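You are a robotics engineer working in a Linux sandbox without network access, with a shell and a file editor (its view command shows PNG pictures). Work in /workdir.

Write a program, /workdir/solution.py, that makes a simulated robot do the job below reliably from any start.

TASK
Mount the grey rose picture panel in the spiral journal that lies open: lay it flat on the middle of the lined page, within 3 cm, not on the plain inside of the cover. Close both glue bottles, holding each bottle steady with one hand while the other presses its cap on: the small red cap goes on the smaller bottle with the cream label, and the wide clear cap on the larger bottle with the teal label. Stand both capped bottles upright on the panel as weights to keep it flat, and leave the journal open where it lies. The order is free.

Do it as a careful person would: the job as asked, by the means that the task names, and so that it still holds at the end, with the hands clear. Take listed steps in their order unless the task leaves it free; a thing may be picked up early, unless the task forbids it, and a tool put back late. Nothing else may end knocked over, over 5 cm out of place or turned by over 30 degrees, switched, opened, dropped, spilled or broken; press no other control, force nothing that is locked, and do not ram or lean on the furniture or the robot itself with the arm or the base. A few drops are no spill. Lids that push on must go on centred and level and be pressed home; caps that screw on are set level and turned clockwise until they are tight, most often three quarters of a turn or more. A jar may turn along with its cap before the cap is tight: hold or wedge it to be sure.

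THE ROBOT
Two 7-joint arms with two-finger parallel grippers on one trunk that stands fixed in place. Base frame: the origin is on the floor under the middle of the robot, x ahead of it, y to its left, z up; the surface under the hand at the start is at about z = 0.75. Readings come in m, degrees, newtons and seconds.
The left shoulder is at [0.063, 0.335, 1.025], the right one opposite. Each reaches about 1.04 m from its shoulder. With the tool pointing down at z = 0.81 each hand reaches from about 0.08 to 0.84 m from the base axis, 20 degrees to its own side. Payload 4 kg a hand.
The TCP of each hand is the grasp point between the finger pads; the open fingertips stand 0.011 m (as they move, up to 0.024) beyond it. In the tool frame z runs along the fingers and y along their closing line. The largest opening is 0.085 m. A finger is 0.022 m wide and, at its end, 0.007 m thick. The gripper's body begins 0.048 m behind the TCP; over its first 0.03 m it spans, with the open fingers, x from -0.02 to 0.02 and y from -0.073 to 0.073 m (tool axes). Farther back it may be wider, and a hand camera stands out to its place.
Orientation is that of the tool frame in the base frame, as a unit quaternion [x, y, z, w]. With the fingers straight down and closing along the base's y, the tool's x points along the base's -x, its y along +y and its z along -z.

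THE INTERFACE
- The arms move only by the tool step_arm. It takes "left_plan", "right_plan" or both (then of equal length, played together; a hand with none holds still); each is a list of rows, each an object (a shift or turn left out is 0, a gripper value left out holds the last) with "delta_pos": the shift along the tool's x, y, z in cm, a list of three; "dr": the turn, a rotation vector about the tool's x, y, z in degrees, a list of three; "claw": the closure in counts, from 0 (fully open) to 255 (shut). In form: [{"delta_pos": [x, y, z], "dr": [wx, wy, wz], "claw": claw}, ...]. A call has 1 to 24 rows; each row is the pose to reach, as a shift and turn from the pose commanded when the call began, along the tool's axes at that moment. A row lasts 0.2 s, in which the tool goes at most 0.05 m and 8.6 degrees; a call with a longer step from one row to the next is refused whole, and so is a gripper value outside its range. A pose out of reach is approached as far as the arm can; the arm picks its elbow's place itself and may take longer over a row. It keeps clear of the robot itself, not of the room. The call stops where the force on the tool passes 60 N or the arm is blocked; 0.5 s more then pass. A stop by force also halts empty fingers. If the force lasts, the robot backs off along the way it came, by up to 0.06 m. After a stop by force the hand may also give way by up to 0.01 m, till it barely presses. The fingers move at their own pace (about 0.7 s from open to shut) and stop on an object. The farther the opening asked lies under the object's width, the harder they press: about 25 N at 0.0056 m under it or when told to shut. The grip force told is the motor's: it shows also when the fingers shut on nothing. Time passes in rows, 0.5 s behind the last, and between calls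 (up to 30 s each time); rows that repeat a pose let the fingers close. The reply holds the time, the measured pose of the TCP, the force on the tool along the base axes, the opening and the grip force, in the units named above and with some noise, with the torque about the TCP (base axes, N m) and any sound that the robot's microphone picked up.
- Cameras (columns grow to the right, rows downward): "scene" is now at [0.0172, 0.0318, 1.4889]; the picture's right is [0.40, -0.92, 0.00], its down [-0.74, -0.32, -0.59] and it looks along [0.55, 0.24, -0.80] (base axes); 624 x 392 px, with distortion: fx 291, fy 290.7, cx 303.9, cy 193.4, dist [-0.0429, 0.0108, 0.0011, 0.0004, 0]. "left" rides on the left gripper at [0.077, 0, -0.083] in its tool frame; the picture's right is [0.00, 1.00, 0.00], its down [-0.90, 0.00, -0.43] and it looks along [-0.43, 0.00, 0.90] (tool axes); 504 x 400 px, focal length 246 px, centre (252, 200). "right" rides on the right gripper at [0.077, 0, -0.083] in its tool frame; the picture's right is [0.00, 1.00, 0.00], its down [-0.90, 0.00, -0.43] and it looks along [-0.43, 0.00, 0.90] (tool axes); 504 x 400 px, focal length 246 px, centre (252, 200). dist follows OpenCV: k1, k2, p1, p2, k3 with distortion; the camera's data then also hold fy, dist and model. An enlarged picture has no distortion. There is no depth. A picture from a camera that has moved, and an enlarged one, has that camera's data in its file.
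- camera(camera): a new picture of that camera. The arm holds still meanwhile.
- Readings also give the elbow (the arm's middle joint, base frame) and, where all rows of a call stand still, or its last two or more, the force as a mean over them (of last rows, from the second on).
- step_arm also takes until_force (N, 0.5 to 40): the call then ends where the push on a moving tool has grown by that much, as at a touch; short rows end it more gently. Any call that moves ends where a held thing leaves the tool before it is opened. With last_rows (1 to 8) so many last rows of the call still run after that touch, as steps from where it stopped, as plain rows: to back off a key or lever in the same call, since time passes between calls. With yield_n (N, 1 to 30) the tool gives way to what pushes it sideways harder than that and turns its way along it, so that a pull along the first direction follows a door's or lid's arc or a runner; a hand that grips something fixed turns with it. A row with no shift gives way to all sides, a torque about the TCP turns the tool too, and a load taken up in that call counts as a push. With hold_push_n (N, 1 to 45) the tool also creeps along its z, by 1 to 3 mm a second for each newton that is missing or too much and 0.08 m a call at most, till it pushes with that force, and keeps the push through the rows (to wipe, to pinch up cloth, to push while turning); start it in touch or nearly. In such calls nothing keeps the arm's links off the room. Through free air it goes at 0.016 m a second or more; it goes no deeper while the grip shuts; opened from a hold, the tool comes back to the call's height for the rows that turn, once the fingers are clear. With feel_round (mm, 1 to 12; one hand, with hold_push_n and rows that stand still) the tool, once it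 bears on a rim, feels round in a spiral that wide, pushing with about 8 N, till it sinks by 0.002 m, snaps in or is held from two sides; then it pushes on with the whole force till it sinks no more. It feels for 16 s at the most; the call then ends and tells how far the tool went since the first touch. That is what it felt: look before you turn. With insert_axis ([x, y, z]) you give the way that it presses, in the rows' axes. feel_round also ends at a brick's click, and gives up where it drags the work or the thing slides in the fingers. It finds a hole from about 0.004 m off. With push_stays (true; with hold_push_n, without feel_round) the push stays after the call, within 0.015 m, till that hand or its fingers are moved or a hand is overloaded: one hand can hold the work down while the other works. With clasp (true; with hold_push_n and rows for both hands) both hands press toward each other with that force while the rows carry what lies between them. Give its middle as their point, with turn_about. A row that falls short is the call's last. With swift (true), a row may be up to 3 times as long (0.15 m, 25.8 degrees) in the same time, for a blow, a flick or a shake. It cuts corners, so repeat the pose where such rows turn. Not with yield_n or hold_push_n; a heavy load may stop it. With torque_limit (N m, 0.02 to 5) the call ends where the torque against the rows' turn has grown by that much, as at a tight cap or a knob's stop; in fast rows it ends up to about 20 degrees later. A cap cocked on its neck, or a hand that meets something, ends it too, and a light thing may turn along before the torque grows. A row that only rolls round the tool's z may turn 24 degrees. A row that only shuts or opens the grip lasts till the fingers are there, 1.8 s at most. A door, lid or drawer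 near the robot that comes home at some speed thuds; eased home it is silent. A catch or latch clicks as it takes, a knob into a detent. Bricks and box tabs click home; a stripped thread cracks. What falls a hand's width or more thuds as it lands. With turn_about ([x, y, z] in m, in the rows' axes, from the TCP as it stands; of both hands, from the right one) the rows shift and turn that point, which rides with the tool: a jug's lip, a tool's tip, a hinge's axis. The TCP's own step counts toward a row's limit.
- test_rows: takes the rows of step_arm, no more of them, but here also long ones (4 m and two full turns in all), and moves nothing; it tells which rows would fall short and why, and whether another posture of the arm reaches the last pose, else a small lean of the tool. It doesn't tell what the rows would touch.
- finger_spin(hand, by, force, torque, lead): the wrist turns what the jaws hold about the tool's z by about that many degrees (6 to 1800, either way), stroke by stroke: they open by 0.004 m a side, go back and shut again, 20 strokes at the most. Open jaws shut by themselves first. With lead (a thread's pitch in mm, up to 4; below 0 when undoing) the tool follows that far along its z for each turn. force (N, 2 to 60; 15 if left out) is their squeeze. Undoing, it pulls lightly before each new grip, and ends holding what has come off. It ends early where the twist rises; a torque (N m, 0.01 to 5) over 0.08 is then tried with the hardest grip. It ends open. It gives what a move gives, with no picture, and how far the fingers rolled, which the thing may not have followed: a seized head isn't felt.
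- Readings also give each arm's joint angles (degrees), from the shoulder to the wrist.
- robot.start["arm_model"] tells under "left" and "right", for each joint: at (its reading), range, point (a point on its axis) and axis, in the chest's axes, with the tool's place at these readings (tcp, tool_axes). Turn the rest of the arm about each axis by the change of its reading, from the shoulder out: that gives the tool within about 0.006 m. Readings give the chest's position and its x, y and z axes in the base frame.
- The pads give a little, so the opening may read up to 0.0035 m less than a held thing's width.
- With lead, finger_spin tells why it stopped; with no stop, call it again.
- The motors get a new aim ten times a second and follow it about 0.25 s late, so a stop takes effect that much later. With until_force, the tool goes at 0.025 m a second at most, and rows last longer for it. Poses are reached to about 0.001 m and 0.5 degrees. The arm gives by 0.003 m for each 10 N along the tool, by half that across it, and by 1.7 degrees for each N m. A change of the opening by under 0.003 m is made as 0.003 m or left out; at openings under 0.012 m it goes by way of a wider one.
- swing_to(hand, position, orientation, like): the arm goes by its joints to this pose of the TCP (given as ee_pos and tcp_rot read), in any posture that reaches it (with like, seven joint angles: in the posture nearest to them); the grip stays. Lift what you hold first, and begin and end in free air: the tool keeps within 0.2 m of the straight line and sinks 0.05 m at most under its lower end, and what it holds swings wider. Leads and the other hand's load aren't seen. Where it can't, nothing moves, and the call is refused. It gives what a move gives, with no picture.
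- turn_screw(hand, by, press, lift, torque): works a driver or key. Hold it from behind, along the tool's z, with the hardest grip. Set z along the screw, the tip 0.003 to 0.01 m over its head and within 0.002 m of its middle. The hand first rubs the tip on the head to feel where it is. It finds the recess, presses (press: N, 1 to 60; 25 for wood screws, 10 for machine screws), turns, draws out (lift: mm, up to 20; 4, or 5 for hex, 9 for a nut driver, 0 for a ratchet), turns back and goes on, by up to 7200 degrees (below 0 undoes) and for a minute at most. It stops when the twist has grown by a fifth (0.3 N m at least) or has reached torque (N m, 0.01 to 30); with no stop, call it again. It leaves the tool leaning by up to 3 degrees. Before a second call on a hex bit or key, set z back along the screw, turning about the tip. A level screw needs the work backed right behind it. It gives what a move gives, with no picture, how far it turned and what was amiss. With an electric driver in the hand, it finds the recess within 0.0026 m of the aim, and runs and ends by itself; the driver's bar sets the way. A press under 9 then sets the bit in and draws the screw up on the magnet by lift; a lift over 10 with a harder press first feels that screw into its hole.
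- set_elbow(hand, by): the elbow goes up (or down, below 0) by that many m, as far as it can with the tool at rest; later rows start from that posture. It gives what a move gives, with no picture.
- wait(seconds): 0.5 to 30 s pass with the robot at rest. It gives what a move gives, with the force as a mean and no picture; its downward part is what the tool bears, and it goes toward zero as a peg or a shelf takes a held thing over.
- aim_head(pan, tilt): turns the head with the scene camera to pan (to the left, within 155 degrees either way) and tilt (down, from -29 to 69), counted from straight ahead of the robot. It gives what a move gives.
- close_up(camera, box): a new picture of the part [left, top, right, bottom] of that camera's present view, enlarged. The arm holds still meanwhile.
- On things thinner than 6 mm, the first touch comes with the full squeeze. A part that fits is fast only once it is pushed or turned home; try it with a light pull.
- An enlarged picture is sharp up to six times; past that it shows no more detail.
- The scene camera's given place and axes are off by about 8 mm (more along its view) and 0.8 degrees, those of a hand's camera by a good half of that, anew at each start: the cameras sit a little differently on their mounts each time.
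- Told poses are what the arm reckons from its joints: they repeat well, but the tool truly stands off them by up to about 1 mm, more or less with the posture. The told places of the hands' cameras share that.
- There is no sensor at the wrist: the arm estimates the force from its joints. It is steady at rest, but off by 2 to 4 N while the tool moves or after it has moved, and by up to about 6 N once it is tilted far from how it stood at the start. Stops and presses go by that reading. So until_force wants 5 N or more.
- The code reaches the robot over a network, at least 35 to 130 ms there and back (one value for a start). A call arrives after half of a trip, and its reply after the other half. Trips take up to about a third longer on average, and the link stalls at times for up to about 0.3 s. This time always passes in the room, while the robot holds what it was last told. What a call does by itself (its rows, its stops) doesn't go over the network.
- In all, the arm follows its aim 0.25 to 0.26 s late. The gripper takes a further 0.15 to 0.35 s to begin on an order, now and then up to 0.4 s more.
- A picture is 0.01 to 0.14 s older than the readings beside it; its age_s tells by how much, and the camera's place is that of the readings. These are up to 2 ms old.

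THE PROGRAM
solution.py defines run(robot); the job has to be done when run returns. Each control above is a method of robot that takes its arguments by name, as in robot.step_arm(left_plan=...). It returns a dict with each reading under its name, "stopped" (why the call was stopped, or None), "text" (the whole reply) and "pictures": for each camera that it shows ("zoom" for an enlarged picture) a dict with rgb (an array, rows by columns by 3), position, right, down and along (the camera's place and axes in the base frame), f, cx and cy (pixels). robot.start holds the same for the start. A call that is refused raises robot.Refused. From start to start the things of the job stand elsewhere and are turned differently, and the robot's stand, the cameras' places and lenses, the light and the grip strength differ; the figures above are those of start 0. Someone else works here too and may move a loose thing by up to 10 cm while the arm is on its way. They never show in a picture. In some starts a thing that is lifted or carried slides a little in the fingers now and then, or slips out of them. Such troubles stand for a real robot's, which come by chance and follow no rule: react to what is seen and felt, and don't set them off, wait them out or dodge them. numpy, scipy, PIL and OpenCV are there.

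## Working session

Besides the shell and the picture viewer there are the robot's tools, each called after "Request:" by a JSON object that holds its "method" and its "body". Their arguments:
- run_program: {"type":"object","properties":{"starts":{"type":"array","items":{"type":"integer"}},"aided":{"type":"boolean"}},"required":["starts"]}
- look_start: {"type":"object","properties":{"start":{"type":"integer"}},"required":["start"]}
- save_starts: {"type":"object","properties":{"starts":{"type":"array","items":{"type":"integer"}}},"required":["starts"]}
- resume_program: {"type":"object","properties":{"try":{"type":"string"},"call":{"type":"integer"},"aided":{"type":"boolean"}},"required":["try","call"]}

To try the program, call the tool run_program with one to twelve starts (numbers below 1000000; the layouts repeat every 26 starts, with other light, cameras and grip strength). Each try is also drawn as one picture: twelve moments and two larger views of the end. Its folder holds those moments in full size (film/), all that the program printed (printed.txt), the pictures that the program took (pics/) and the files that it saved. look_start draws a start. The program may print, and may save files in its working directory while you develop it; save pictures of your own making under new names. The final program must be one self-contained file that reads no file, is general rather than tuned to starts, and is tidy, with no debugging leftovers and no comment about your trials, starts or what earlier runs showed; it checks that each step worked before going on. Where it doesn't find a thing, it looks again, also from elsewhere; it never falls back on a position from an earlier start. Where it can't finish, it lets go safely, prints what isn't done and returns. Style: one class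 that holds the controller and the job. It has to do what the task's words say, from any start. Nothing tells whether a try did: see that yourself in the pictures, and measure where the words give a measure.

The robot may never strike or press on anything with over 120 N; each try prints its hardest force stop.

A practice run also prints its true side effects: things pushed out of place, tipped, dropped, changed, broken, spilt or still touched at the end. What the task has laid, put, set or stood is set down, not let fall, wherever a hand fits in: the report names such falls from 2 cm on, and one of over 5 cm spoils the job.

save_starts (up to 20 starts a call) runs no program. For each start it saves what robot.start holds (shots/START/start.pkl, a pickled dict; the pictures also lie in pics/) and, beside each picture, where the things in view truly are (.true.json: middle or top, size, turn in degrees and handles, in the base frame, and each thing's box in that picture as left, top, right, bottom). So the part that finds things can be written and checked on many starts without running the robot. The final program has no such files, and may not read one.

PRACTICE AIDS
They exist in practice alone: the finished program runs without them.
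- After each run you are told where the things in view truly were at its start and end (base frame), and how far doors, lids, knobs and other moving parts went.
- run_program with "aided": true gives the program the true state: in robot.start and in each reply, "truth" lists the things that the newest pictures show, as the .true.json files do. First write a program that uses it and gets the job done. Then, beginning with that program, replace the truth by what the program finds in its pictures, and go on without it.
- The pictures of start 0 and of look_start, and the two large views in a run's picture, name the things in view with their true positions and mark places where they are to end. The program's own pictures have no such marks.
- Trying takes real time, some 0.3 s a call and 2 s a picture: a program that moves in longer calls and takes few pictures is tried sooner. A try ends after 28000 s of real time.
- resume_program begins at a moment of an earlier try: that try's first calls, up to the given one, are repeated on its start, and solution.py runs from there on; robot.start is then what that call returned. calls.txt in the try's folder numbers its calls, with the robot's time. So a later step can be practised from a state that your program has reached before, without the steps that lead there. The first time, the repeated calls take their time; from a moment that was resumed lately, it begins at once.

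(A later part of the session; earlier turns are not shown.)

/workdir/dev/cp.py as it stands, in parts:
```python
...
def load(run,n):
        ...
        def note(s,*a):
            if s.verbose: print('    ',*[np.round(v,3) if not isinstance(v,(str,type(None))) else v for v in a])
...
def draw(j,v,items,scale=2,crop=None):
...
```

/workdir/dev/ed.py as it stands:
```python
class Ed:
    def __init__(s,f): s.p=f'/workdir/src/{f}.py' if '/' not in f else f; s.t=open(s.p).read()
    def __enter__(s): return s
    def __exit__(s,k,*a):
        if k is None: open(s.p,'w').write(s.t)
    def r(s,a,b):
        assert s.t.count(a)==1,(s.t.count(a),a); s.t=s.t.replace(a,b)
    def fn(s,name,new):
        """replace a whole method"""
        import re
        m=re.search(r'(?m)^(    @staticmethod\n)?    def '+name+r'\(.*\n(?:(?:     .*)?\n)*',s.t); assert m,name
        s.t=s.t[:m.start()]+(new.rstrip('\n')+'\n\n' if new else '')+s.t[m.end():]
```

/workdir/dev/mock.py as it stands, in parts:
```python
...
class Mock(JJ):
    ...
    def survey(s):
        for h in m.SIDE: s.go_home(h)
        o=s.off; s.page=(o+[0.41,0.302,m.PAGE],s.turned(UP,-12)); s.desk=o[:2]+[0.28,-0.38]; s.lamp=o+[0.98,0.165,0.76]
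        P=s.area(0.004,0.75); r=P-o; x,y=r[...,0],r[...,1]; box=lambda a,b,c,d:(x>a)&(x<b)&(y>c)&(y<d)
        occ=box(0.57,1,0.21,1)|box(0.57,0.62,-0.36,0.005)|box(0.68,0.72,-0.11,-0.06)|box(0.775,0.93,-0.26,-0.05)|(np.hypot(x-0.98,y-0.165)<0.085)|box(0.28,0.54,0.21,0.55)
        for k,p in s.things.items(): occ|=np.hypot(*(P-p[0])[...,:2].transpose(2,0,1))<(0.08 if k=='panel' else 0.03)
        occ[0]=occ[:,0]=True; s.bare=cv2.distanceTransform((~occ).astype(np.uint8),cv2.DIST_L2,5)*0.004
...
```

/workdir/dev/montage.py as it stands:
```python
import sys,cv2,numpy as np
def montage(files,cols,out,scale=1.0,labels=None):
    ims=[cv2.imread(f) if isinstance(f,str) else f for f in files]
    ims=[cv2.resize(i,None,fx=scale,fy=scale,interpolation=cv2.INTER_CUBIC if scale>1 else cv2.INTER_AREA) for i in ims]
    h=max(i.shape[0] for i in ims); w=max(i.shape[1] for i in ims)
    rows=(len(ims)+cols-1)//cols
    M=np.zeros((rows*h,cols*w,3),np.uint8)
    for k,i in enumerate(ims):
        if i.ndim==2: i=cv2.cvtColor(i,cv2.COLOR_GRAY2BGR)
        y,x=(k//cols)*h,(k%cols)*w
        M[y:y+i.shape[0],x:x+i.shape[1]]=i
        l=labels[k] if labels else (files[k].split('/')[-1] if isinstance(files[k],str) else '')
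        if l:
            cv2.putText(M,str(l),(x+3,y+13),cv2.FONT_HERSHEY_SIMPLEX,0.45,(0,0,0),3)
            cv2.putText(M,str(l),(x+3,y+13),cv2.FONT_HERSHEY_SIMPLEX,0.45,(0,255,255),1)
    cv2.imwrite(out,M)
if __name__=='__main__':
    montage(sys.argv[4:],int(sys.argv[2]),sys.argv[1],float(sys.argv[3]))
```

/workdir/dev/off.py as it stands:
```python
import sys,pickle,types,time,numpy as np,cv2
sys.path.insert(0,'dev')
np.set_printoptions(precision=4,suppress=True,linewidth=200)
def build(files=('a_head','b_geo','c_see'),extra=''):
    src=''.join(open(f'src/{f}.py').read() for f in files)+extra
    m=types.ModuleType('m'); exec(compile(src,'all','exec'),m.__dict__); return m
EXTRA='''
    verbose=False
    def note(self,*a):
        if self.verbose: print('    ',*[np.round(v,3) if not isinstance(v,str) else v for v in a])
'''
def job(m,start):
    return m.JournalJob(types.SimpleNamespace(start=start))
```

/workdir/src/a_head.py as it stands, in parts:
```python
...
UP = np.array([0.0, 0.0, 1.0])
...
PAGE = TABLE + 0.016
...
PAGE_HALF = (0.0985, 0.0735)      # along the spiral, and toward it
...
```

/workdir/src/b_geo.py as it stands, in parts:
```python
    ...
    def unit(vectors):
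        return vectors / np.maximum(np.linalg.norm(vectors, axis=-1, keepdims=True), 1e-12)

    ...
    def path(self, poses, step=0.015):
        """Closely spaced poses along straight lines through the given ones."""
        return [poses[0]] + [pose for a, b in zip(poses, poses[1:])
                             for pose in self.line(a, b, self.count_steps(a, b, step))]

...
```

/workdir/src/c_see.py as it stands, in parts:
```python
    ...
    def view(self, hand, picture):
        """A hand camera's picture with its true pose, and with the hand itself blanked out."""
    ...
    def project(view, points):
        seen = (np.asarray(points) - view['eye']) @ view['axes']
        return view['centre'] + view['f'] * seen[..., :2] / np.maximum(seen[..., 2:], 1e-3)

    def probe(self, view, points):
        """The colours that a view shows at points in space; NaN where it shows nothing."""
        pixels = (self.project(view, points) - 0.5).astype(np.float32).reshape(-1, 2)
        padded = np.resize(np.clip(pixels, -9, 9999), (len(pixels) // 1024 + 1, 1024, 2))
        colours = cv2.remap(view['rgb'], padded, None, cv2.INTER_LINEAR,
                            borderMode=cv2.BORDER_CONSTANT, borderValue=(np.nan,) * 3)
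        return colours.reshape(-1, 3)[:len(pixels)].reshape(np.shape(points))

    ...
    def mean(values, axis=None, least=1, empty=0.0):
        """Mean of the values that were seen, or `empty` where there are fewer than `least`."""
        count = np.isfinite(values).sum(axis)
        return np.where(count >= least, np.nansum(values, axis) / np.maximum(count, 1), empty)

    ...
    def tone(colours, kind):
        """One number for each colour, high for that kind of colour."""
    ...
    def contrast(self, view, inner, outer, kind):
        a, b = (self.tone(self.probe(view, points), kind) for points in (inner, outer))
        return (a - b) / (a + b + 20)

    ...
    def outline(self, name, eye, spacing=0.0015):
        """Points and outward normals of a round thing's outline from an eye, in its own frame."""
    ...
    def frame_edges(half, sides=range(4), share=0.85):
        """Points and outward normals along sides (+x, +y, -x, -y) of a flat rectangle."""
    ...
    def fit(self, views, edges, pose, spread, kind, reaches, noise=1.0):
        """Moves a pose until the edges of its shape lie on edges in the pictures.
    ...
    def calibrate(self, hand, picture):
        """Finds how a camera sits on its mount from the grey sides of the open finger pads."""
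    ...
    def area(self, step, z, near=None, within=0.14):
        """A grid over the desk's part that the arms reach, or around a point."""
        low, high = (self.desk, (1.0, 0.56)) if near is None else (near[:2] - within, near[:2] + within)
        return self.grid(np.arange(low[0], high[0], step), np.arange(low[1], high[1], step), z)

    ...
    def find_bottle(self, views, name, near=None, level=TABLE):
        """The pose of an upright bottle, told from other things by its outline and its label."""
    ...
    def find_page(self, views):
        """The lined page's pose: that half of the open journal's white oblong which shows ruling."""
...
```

View /workdir/v/m.png

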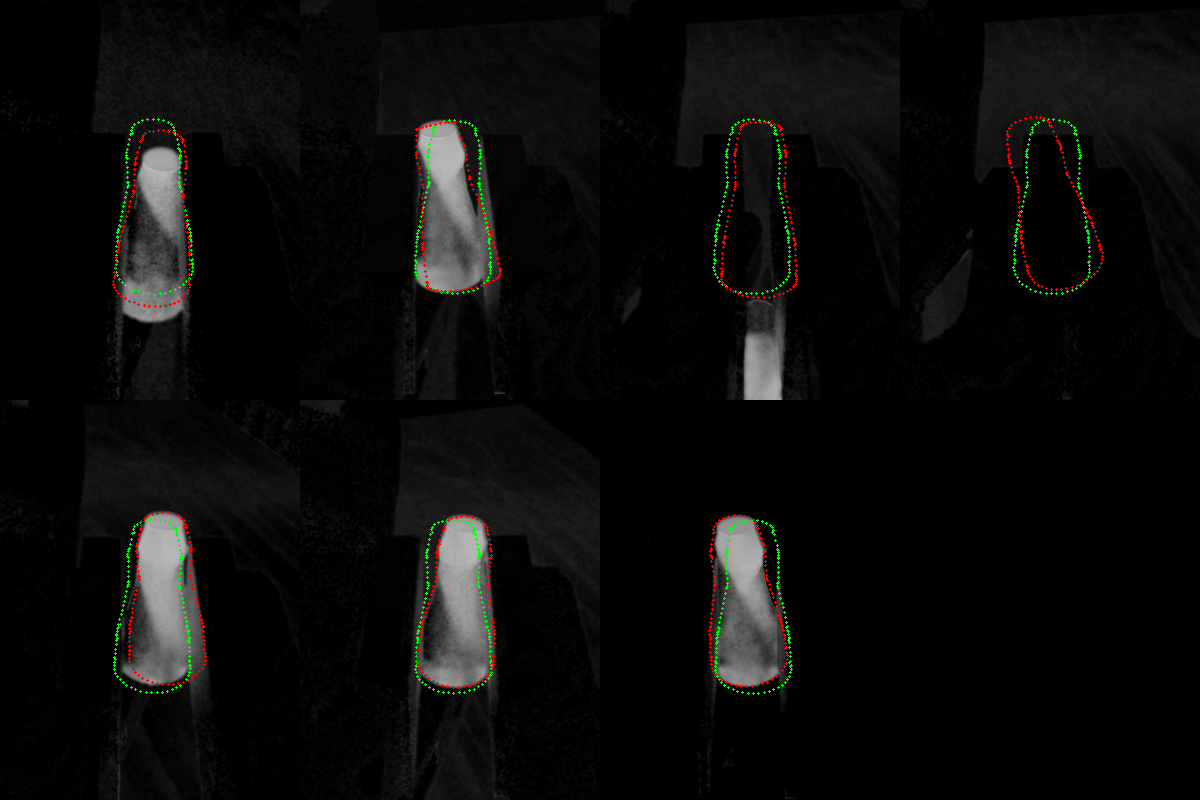

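```bash
cd /workdir && cat > dev/t1.py <<'E'
from cp import *
for run,n in (('018_start1',296),('018_start2',184),('018_start3',241),('018_start3',258),('018_start3',381),('018_start4',217),('017_start0',222)):
    m,j,V,T=load(run,n); view=V[0]; origin,turn=j.held['left'][1]
    points, normals = j.outline('red cap', turn.T @ (view['eye'] - origin))
    out=[]
    for tol in (0.003,0.004):
        inner, outer = (origin + (points + by * normals) @ turn.T for by in (-tol, tol))
        c=j.contrast(view, inner, outer, 'redness'); order=np.argsort(normals[:,2])
        out+=[np.round(np.median(c[order[:3]]),2),np.round(np.median(c[order[-3:]]),2)]
    print(run,n,out)
for f in sorted(glob.glob('runs/018_start[1234]/cp*survey*')):
    run,n=f.split('/')[1],int(f.split('cp_')[1][:3])
    m,j,V,T=load(run,n); j.verbose=False
    if j.page is None or len(V)>6: continue
    edges=j.frame_edges(m.PAGE_HALF,(0,2,3))
    p,sh=j.fit(V,lambda eye:edges,j.page,np.array([0.02,0.02,0,0,0,0.1]),'pale',(0.008,0.004),noise=2.0)
    q=j.find_page(V); out=[run,n,'refit',np.round(1000*(p[0]-j.page[0]))[:2],round(sh,2),'full',q and np.round(1000*(q[0]-j.page[0]))[:2]]
    for name,tn in (('tacky bottle','tacky glue bottle'),('paper bottle','paper glue bottle')):
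        if T[tn]['centre'][2]>(0.825 if name[0]=='t' else 0.815):
            b=j.find_bottle(V,name,j.page[0],m.PAGE+0.001); a=j.find_bottle(V,name)
            out+=[name[:5],b and np.round(1000*(b[0]-T[tn]['centre']))[:2],a and np.round(1000*(a[0]-T[tn]['centre']))[:2]]
    print(*out)
E
python3 dev/t1.py
```

```text
018_start1 296 [np.float32(-0.13), np.float32(0.07), np.float32(-0.26), np.float32(-0.04)]
018_start2 184 [np.float32(0.66), np.float32(0.74), np.float32(0.7), np.float32(0.77)]
018_start3 241 [np.float32(-0.35), np.float32(-0.11), np.float32(-0.4), np.float32(-0.19)]
018_start3 258 [np.float32(0.04), np.float32(-0.52), np.float32(0.01), np.float32(-0.56)]
018_start3 381 [np.float32(0.81), np.float32(0.76), np.float32(0.79), np.float32(0.72)]
018_start4 217 [np.float32(0.73), np.float32(0.7), np.float32(0.7), np.float32(0.71)]
017_start0 222 [np.float32(0.86), np.float32(0.89), np.float32(0.85), np.float32(0.89)]
018_start1 78 refit [0. 0.] 1.0 full [0. 0.]
018_start1 121 refit [0. 0.] 1.0 full [0. 0.]
018_start1 167 refit [0. 0.] 1.0 full [0. 0.]
018_start1 236 refit [-0.  0.] 1.0 full [-0.  0.] tacky None None
018_start1 330 refit [ 0. -1.] 0.37 full [-11.  85.] tacky None None
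018_start1 349 refit [-0. -2.] 0.3 full [-11.  85.] tacky None None
018_start1 368 refit [ 1. -1.] 0.32 full [-11.  84.] tacky None None
018_start2 59 refit [-0. -0.] 0.97 full [ 0. -0.]
018_start2 123 refit [-0. -0.] 0.97 full [-0. -0.] tacky [0. 2.] [-1.  3.]
018_start2 216 refit [-0. -0.] 0.97 full [-0. -0.] tacky [1. 0.] [-0.  2.] paper None [ 204. -442.]
018_start3 83 refit [-0. -0.] 1.0 full [-0. -1.]
018_start3 115 refit [0. 0.] 1.0 full [0. 0.]
018_start3 181 refit [ 0. -0.] 1.0 full [ 0. -0.] tacky [-3.  7.] None
018_start3 308 refit [-0. -0.] 1.0 full [-0. -0.] tacky None None
018_start3 414 refit [-0. -0.] 0.99 full [-0. -0.] tacky [-4.  7.] None paper [ 21. -47.] [ 415. -526.]
018_start4 93 refit [-0. -0.] 0.98 full [-0. -0.]
018_start4 157 refit [-0. -0.] 0.98 full [-0. -0.] tacky None None
018_start4 247 refit [-0. -0.] 0.98 full [-0. -0.] tacky [1. 1.] [0. 2.] paper [ -1. -39.] [ 207. -444.]
```

```bash
cd /workdir && cat > dev/t1.py <<'E'
from cp import *
from montage import montage
ims=[]
for run,n in (('018_start2',216),('018_start4',247)):
    m,j,V,T=load(run,n)
    for v in V[:4]:
        c=j.project(v,j.page[0]+0.04*m.UP).astype(int)
        im=np.nan_to_num(v['rgb']).clip(0,255).astype(np.uint8)[...,::-1]
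        im=cv2.copyMakeBorder(im,300,300,300,300,0)[c[1]+300-90:c[1]+300+90,c[0]+300-90:c[0]+300+90]
        if im.shape[:2]==(180,180): ims.append(cv2.resize(im,None,fx=1.7,fy=1.7,interpolation=cv2.INTER_CUBIC))
montage(ims,4,'v/m.png')
E
python3 dev/t1.py
```

```text
(no output)
```

View /workdir/v/m.png

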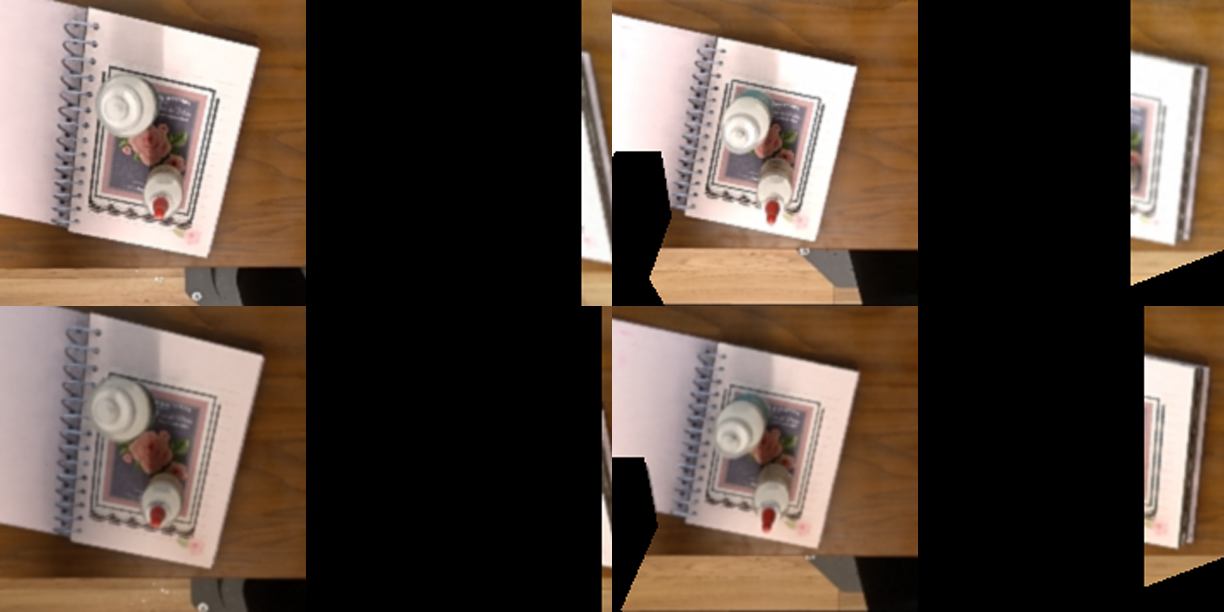

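```bash
cd /workdir && cat > dev/t1.py <<'E'
from cp import *
from montage import montage
ims=[];L=[]
for run in ('018_start1','018_start2','018_start3','018_start4'):
    import re
    n=int([re.match(r'\[(\d+)',l).group(1) for l in open(f'runs/{run}/log.txt') if 'again tacky' in l][0])
    m,j,V,T=load(run,n); v=V[0]
    ims.append(draw(j,v,[],1)[:,100:400])
    t=np.clip(128+600*np.nan_to_num(j.tone(v['rgb'],'teal')),0,255)
    P=j.things['tacky bottle']; pts=np.array([[0.0212*np.cos(a),0.0212*np.sin(a),h] for h in (0.01,0.05) for a in np.arange(0,6.28,0.2)])
    L.append(draw(j,dict(v,whole=np.dstack([t]*3)),[(pts,P,(0,255,0))],1)[:,100:400])
montage(ims+L,4,'v/m.png')
E
python3 dev/t1.py
```

```text
(no output)
```

View /workdir/v/m.png

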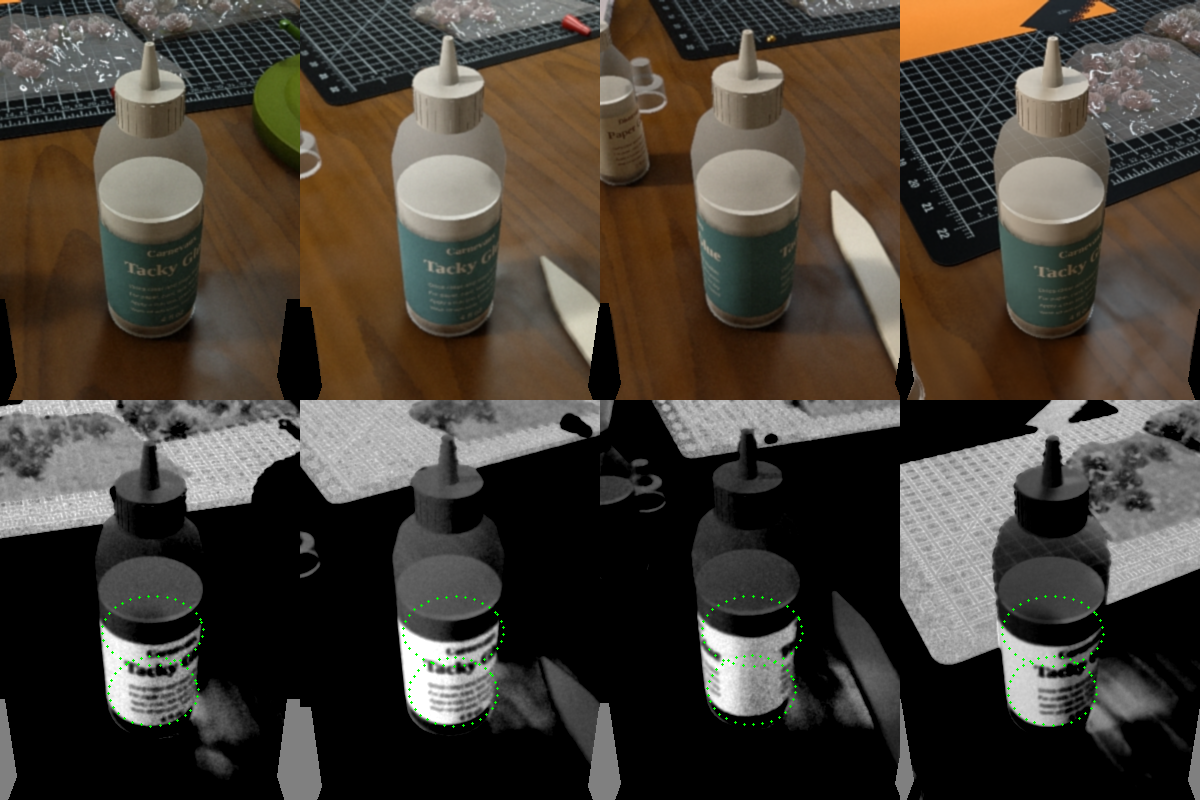

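```bash
cd /workdir && python3 - <<'E'
import sys; sys.path.insert(0,'dev')
from ed import Ed
with Ed('a_head') as e:
    e.r("""ON_PANEL = {""","""# A capped bottle's coloured part: the colour, its least tone, and its bottom, top and radius.
MARK = {'tacky bottle': ('teal', 0.04, 0.011, 0.064, 0.021), 'paper bottle': ('redness', 100, 0.092, 0.119, 0.005)}
ON_PANEL = {""")
with Ed('c_see') as e:
    e.r("""    def teal_share(self""",'''    def find_on_journal(self, views, name):
        """The pose of a capped bottle that stands on the journal, where only its coloured part stands out."""
        kind, least, bottom, top, radius = MARK[name]
        feet = self.area(0.002, PAGE + 0.001, self.page[0] + PAGE_HALF[1] * self.page[1][:, 1], 0.18)
        feet = feet[self.off_journal(feet) < 0]
        inside = list(product((-0.7, 0, 0.7), np.linspace(bottom + 0.003, top - 0.003, 4)))
        outside = [*product((-1, 1), (bottom, top)), (0, bottom - 0.006), (0, top + 0.006)]
        scores = []
        for view in views:
            facing = self.unit((view['eye'] - feet) * [1, 1, 0])
            across = np.cross(UP, facing)
            points = [radius * (side * across + np.sqrt(1 - side ** 2) * facing) + z * UP for side, z in inside]
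            points += [(radius + 0.004) * side * across + radius * (not side) * facing + z * UP for side, z in outside]
            tones = self.tone(self.probe(view, feet + np.array(points)), kind)
            coloured = np.where(np.isnan(tones), np.nan, tones > least)
            scores.append(coloured[:len(inside)].mean(0) - 0.5 * coloured[len(inside):].mean(0))
        scores = self.mean(np.array(scores), 0, min(2, len(views)))
        self.note('on journal', name, scores.max())
        return (feet[scores >= scores.max() - 0.03].mean(0), np.eye(3)) if scores.max() > 0.3 else None

    def teal_share(self''')
with Ed('b_geo') as e:
    e.r("""    # ------------------------------------------------------------------ moving
""",'''    def off_journal(self, points):
        """How far points lie outside the open journal; below 0 over it."""
        local = (points - self.page[0]) @ self.page[1] - [0, PAGE_HALF[1], 0]
        return np.max(np.abs(local[..., :2]) - [PAGE_HALF[0], 2 * PAGE_HALF[1]], -1)

    # ------------------------------------------------------------------ moving
''')
E
cat > dev/t1.py <<'E'
from cp import *
for f in sorted(glob.glob('runs/018_start[1234]/cp*survey*')):
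    run,n=f.split('/')[1],int(f.split('cp_')[1][:3])
    m,j,V,T=load(run,n); j.verbose=False; N=[]; j.note=lambda *a:N.append(a)
    if j.page is None or len(V)>6: continue
    j.page=j.find_page(V); out=[run,n]; t0=time.time()
    for name,tn in (('tacky bottle','tacky glue bottle'),('paper bottle','paper glue bottle')):
        on=T[tn]['centre'][2]>(0.825 if name[0]=='t' else 0.815)
        b=j.find_on_journal(V,name); out+=[name[:5],'ON' if on else '--',round(N[-1][2],2),b and np.round(1000*(b[0]-T[tn]['centre']))[:2]]
        N.clear(); j.find_bottle(V,name)
        out+=[[('T' if np.linalg.norm((a[1]-T[tn]['centre'])[:2])<0.02 else 'f')+'%.2f*%.2f'%(a[2],a[3]) for a in N if (a[4]>0.25)==(name[0]=='t') and a[5]<0.25 and a[2]*a[3]>0.12]]
    print(*out)
print(time.time()-t0)
E
python3 dev/t1.py
```

```text
018_start1 78 tacky -- 0.08 None ['T0.81*0.82'] paper -- 0.0 None ['T0.83*0.79', 'f0.64*0.52', 'f0.57*0.38']
018_start1 121 tacky -- 0.04 None ['T0.80*0.77'] paper -- 0.0 None ['T0.83*0.79', 'f0.64*0.55', 'f0.56*0.41']
018_start1 167 tacky -- 0.03 None ['T0.79*0.75'] paper -- 0.0 None ['T0.84*0.79', 'f0.66*0.51', 'f0.57*0.39']
018_start1 236 tacky ON 0.39 [ 2. -1.] [] paper -- 0.0 None ['T0.84*0.78', 'f0.64*0.49', 'f0.59*0.40']
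018_start1 330 tacky ON 0.5 [2. 1.] [] paper -- 0.04 None ['f0.66*0.53', 'f0.57*0.37', 'f0.53*0.47']
018_start1 349 tacky ON 0.5 [ 3. -1.] [] paper -- 0.04 None ['f0.64*0.53', 'f0.58*0.37', 'f0.52*0.46']
018_start1 368 tacky ON 0.53 [2. 2.] [] paper -- 0.08 None ['f0.66*0.53', 'f0.58*0.33']
018_start2 59 tacky -- 0.0 None ['T0.91*0.60'] paper -- 0.11 None ['T0.88*0.86', 'f0.68*0.44', 'f0.56*0.38']
018_start2 123 tacky ON 0.33 [ 1. -1.] ['T0.43*0.61'] paper -- 0.11 None ['T0.88*0.82', 'f0.69*0.46', 'f0.55*0.33']
018_start2 216 tacky ON 0.36 [-1. -2.] ['T0.53*0.59'] paper ON 0.62 [-1. -1.] ['f0.68*0.42', 'f0.58*0.34']
018_start3 83 tacky -- 0.0 None ['T0.99*0.91'] paper -- 0.0 None ['T0.94*0.97', 'f0.61*0.48']
018_start3 115 tacky -- 0.0 None ['T0.99*0.91'] paper -- 0.08 None ['T0.94*0.94', 'f0.61*0.47', 'f0.54*0.58']
018_start3 181 tacky ON 0.67 [ 4. -0.] [] paper -- 0.08 None ['T0.96*0.97', 'f0.61*0.45', 'f0.56*0.59']
018_start3 308 tacky ON 0.64 [ 3. -0.] [] paper -- 0.08 None ['T0.95*0.97', 'f0.61*0.46', 'f0.56*0.59']
018_start3 414 tacky ON 0.61 [ 4. -1.] [] paper ON 0.71 [ 1. -1.] ['f0.60*0.45', 'f0.53*0.49', 'f0.52*0.48']
018_start4 93 tacky -- 0.0 None ['T0.91*0.93'] paper -- 0.08 None ['T0.84*0.85', 'f0.61*0.44', 'f0.54*0.50']
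018_start4 157 tacky ON 0.36 [2. 2.] [] paper -- 0.08 None ['T0.83*0.85', 'f0.62*0.44', 'f0.54*0.27']
018_start4 247 tacky ON 0.36 [2. 3.] ['T0.46*0.62'] paper ON 0.62 [1. 5.] ['f0.61*0.43', 'f0.53*0.24', 'f0.48*0.37']
3.1213340759277344
```

```bash
cd /workdir && cat > dev/t2.py <<'E'
import sys; sys.path.insert(0,'dev')
from off import *
m=build(extra=EXTRA)
for s in range(12):
    d=pickle.load(open(f'runs/009_start{s}/survey.pkl','rb')); T={k:np.array(v['centre']) for k,v in d['truth'].items()}
    J=job(m,d['start']); N=[]; J.note=lambda *a:N.append(a)
    ok=[J.calibrate(h,d['start']['pictures'][h]) for h in ('left','right')]
    V=[J.view(h,r['pictures'][h]) for h,r in d['views']]
    off=T['first chipboard page of the brown journal']-[0.41,0.302,0.765]
    J.desk=off[:2]+[0.28,-0.38]; J.page=J.find_page(V); out=[s,len(V)]
    for name,tn in (('tacky bottle','tacky glue bottle'),('paper bottle','paper glue bottle')):
        J.find_on_journal(V,name); out+=[name[:5],round(N[-1][2],2)]
        N.clear(); J.find_bottle(V,name)
        out+=[[('T' if np.linalg.norm((a[1]-T[tn])[:2])<0.02 else 'f')+'%.2f*%.2f'%(a[2],a[3]) for a in N if (a[4]>0.25)==(name[0]=='t') and a[5]<0.25 and a[2]*a[3]>0.25]]
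    print(*out)
E
python3 dev/t2.py
```

```text
0 4 tacky 0.08 ['T0.85*0.87'] paper 0.0 ['T0.95*0.96', 'f0.58*0.57']
1 4 tacky 0.04 ['T0.93*0.96'] paper 0.0 ['T0.85*0.74', 'f0.58*0.63']
2 4 tacky 0.04 ['T0.83*0.78'] paper 0.0 ['T0.95*0.98', 'f0.60*0.63']
3 4 tacky 0.0 ['T0.77*0.78'] paper 0.0 ['T0.84*0.92']
4 4 tacky 0.04 ['T0.78*0.70'] paper 0.0 ['T0.88*0.94', 'f0.62*0.63']
5 4 tacky 0.17 ['T0.90*0.94'] paper 0.0 ['T0.84*0.69', 'f0.48*0.53']
6 4 tacky 0.25 ['T0.83*0.83'] paper 0.0 ['T0.83*0.85', 'f0.51*0.65']
7 4 tacky 0.12 ['T0.79*0.83'] paper 0.0 ['T0.98*1.00', 'f0.49*0.57']
8 4 tacky 0.04 ['T0.78*0.71'] paper 0.0 ['T0.92*0.77', 'f0.56*0.56', 'f0.48*0.67']
9 4 tacky 0.0 ['T0.83*0.75'] paper 0.0 ['T0.88*0.85', 'f0.49*0.53']
10 4 tacky 0.0 ['T0.97*0.98'] paper 0.0 ['T0.88*0.93']
11 4 tacky 0.0 ['T0.74*0.74'] paper 0.0 ['T0.76*0.47']
```

```bash
cd /workdir && python3 - <<'E'
import sys; sys.path.insert(0,'dev')
from ed import Ed
with Ed('a_head') as e:
    e.r("('teal', 0.04, 0.011","('teal', 0.07, 0.011")
with Ed('c_see') as e:
    e.r("""            coloured = np.where(np.isnan(tones), np.nan, tones > least)
""","""            steep = self.unit(view['eye'] - feet)[:, 2] > np.cos(np.radians(14))
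            coloured = np.where(np.isnan(tones) | steep, np.nan, tones > least)
""")
    e.r("""        scores = self.mean(np.array(scores), 0, min(2, len(views)))
""","""        scores = np.nansum(scores, 0) / np.maximum(np.isfinite(scores).sum(0), min(len(views), 1.4))
""")
E
python3 dev/t2.py | awk '{printf "%s ", $4}'; echo;  python3 dev/t1.py | sed -E "s/\[('[^]]*)?\]//g"
```

```text
0.06 0.04 0.0 0.0 0.04 0.08 0.08 0.04 0.0 0.0 0.0 0.06 
018_start1 78 tacky -- 0.0 None  paper -- 0.0 None 
018_start1 121 tacky -- 0.0 None  paper -- 0.0 None 
018_start1 167 tacky -- 0.0 None  paper -- 0.0 None 
018_start1 236 tacky ON 0.48 [ 5. -0.]  paper -- 0.0 None 
018_start1 330 tacky ON 0.42 [ 0. -0.]  paper -- 0.04 None 
018_start1 349 tacky ON 0.39 [ 1. -4.]  paper -- 0.04 None 
018_start1 368 tacky ON 0.39 [2. 0.]  paper -- 0.08 None 
018_start2 59 tacky -- 0.0 None  paper -- 0.06 None 
018_start2 123 tacky ON 0.42 [ 1. -0.]  paper -- 0.0 None 
018_start2 216 tacky ON 0.42 [1. 0.]  paper ON 0.48 [-2. -1.] 
018_start3 83 tacky -- 0.0 None  paper -- 0.0 None 
018_start3 115 tacky -- 0.0 None  paper -- 0.06 None 
018_start3 181 tacky ON 0.67 [ 6. -2.]  paper -- 0.0 None 
018_start3 308 tacky ON 0.58 [ 6. -2.]  paper -- 0.0 None 
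018_start3 414 tacky ON 0.58 [ 3. -3.]  paper ON 0.71 [ 1. -1.] 
018_start4 93 tacky -- 0.0 None  paper -- 0.06 None 
018_start4 157 tacky ON 0.48 [3. 5.]  paper -- 0.0 None 
018_start4 247 tacky ON 0.54 [3. 5.]  paper ON 0.48 [-1.  3.] 
3.0761053562164307
```

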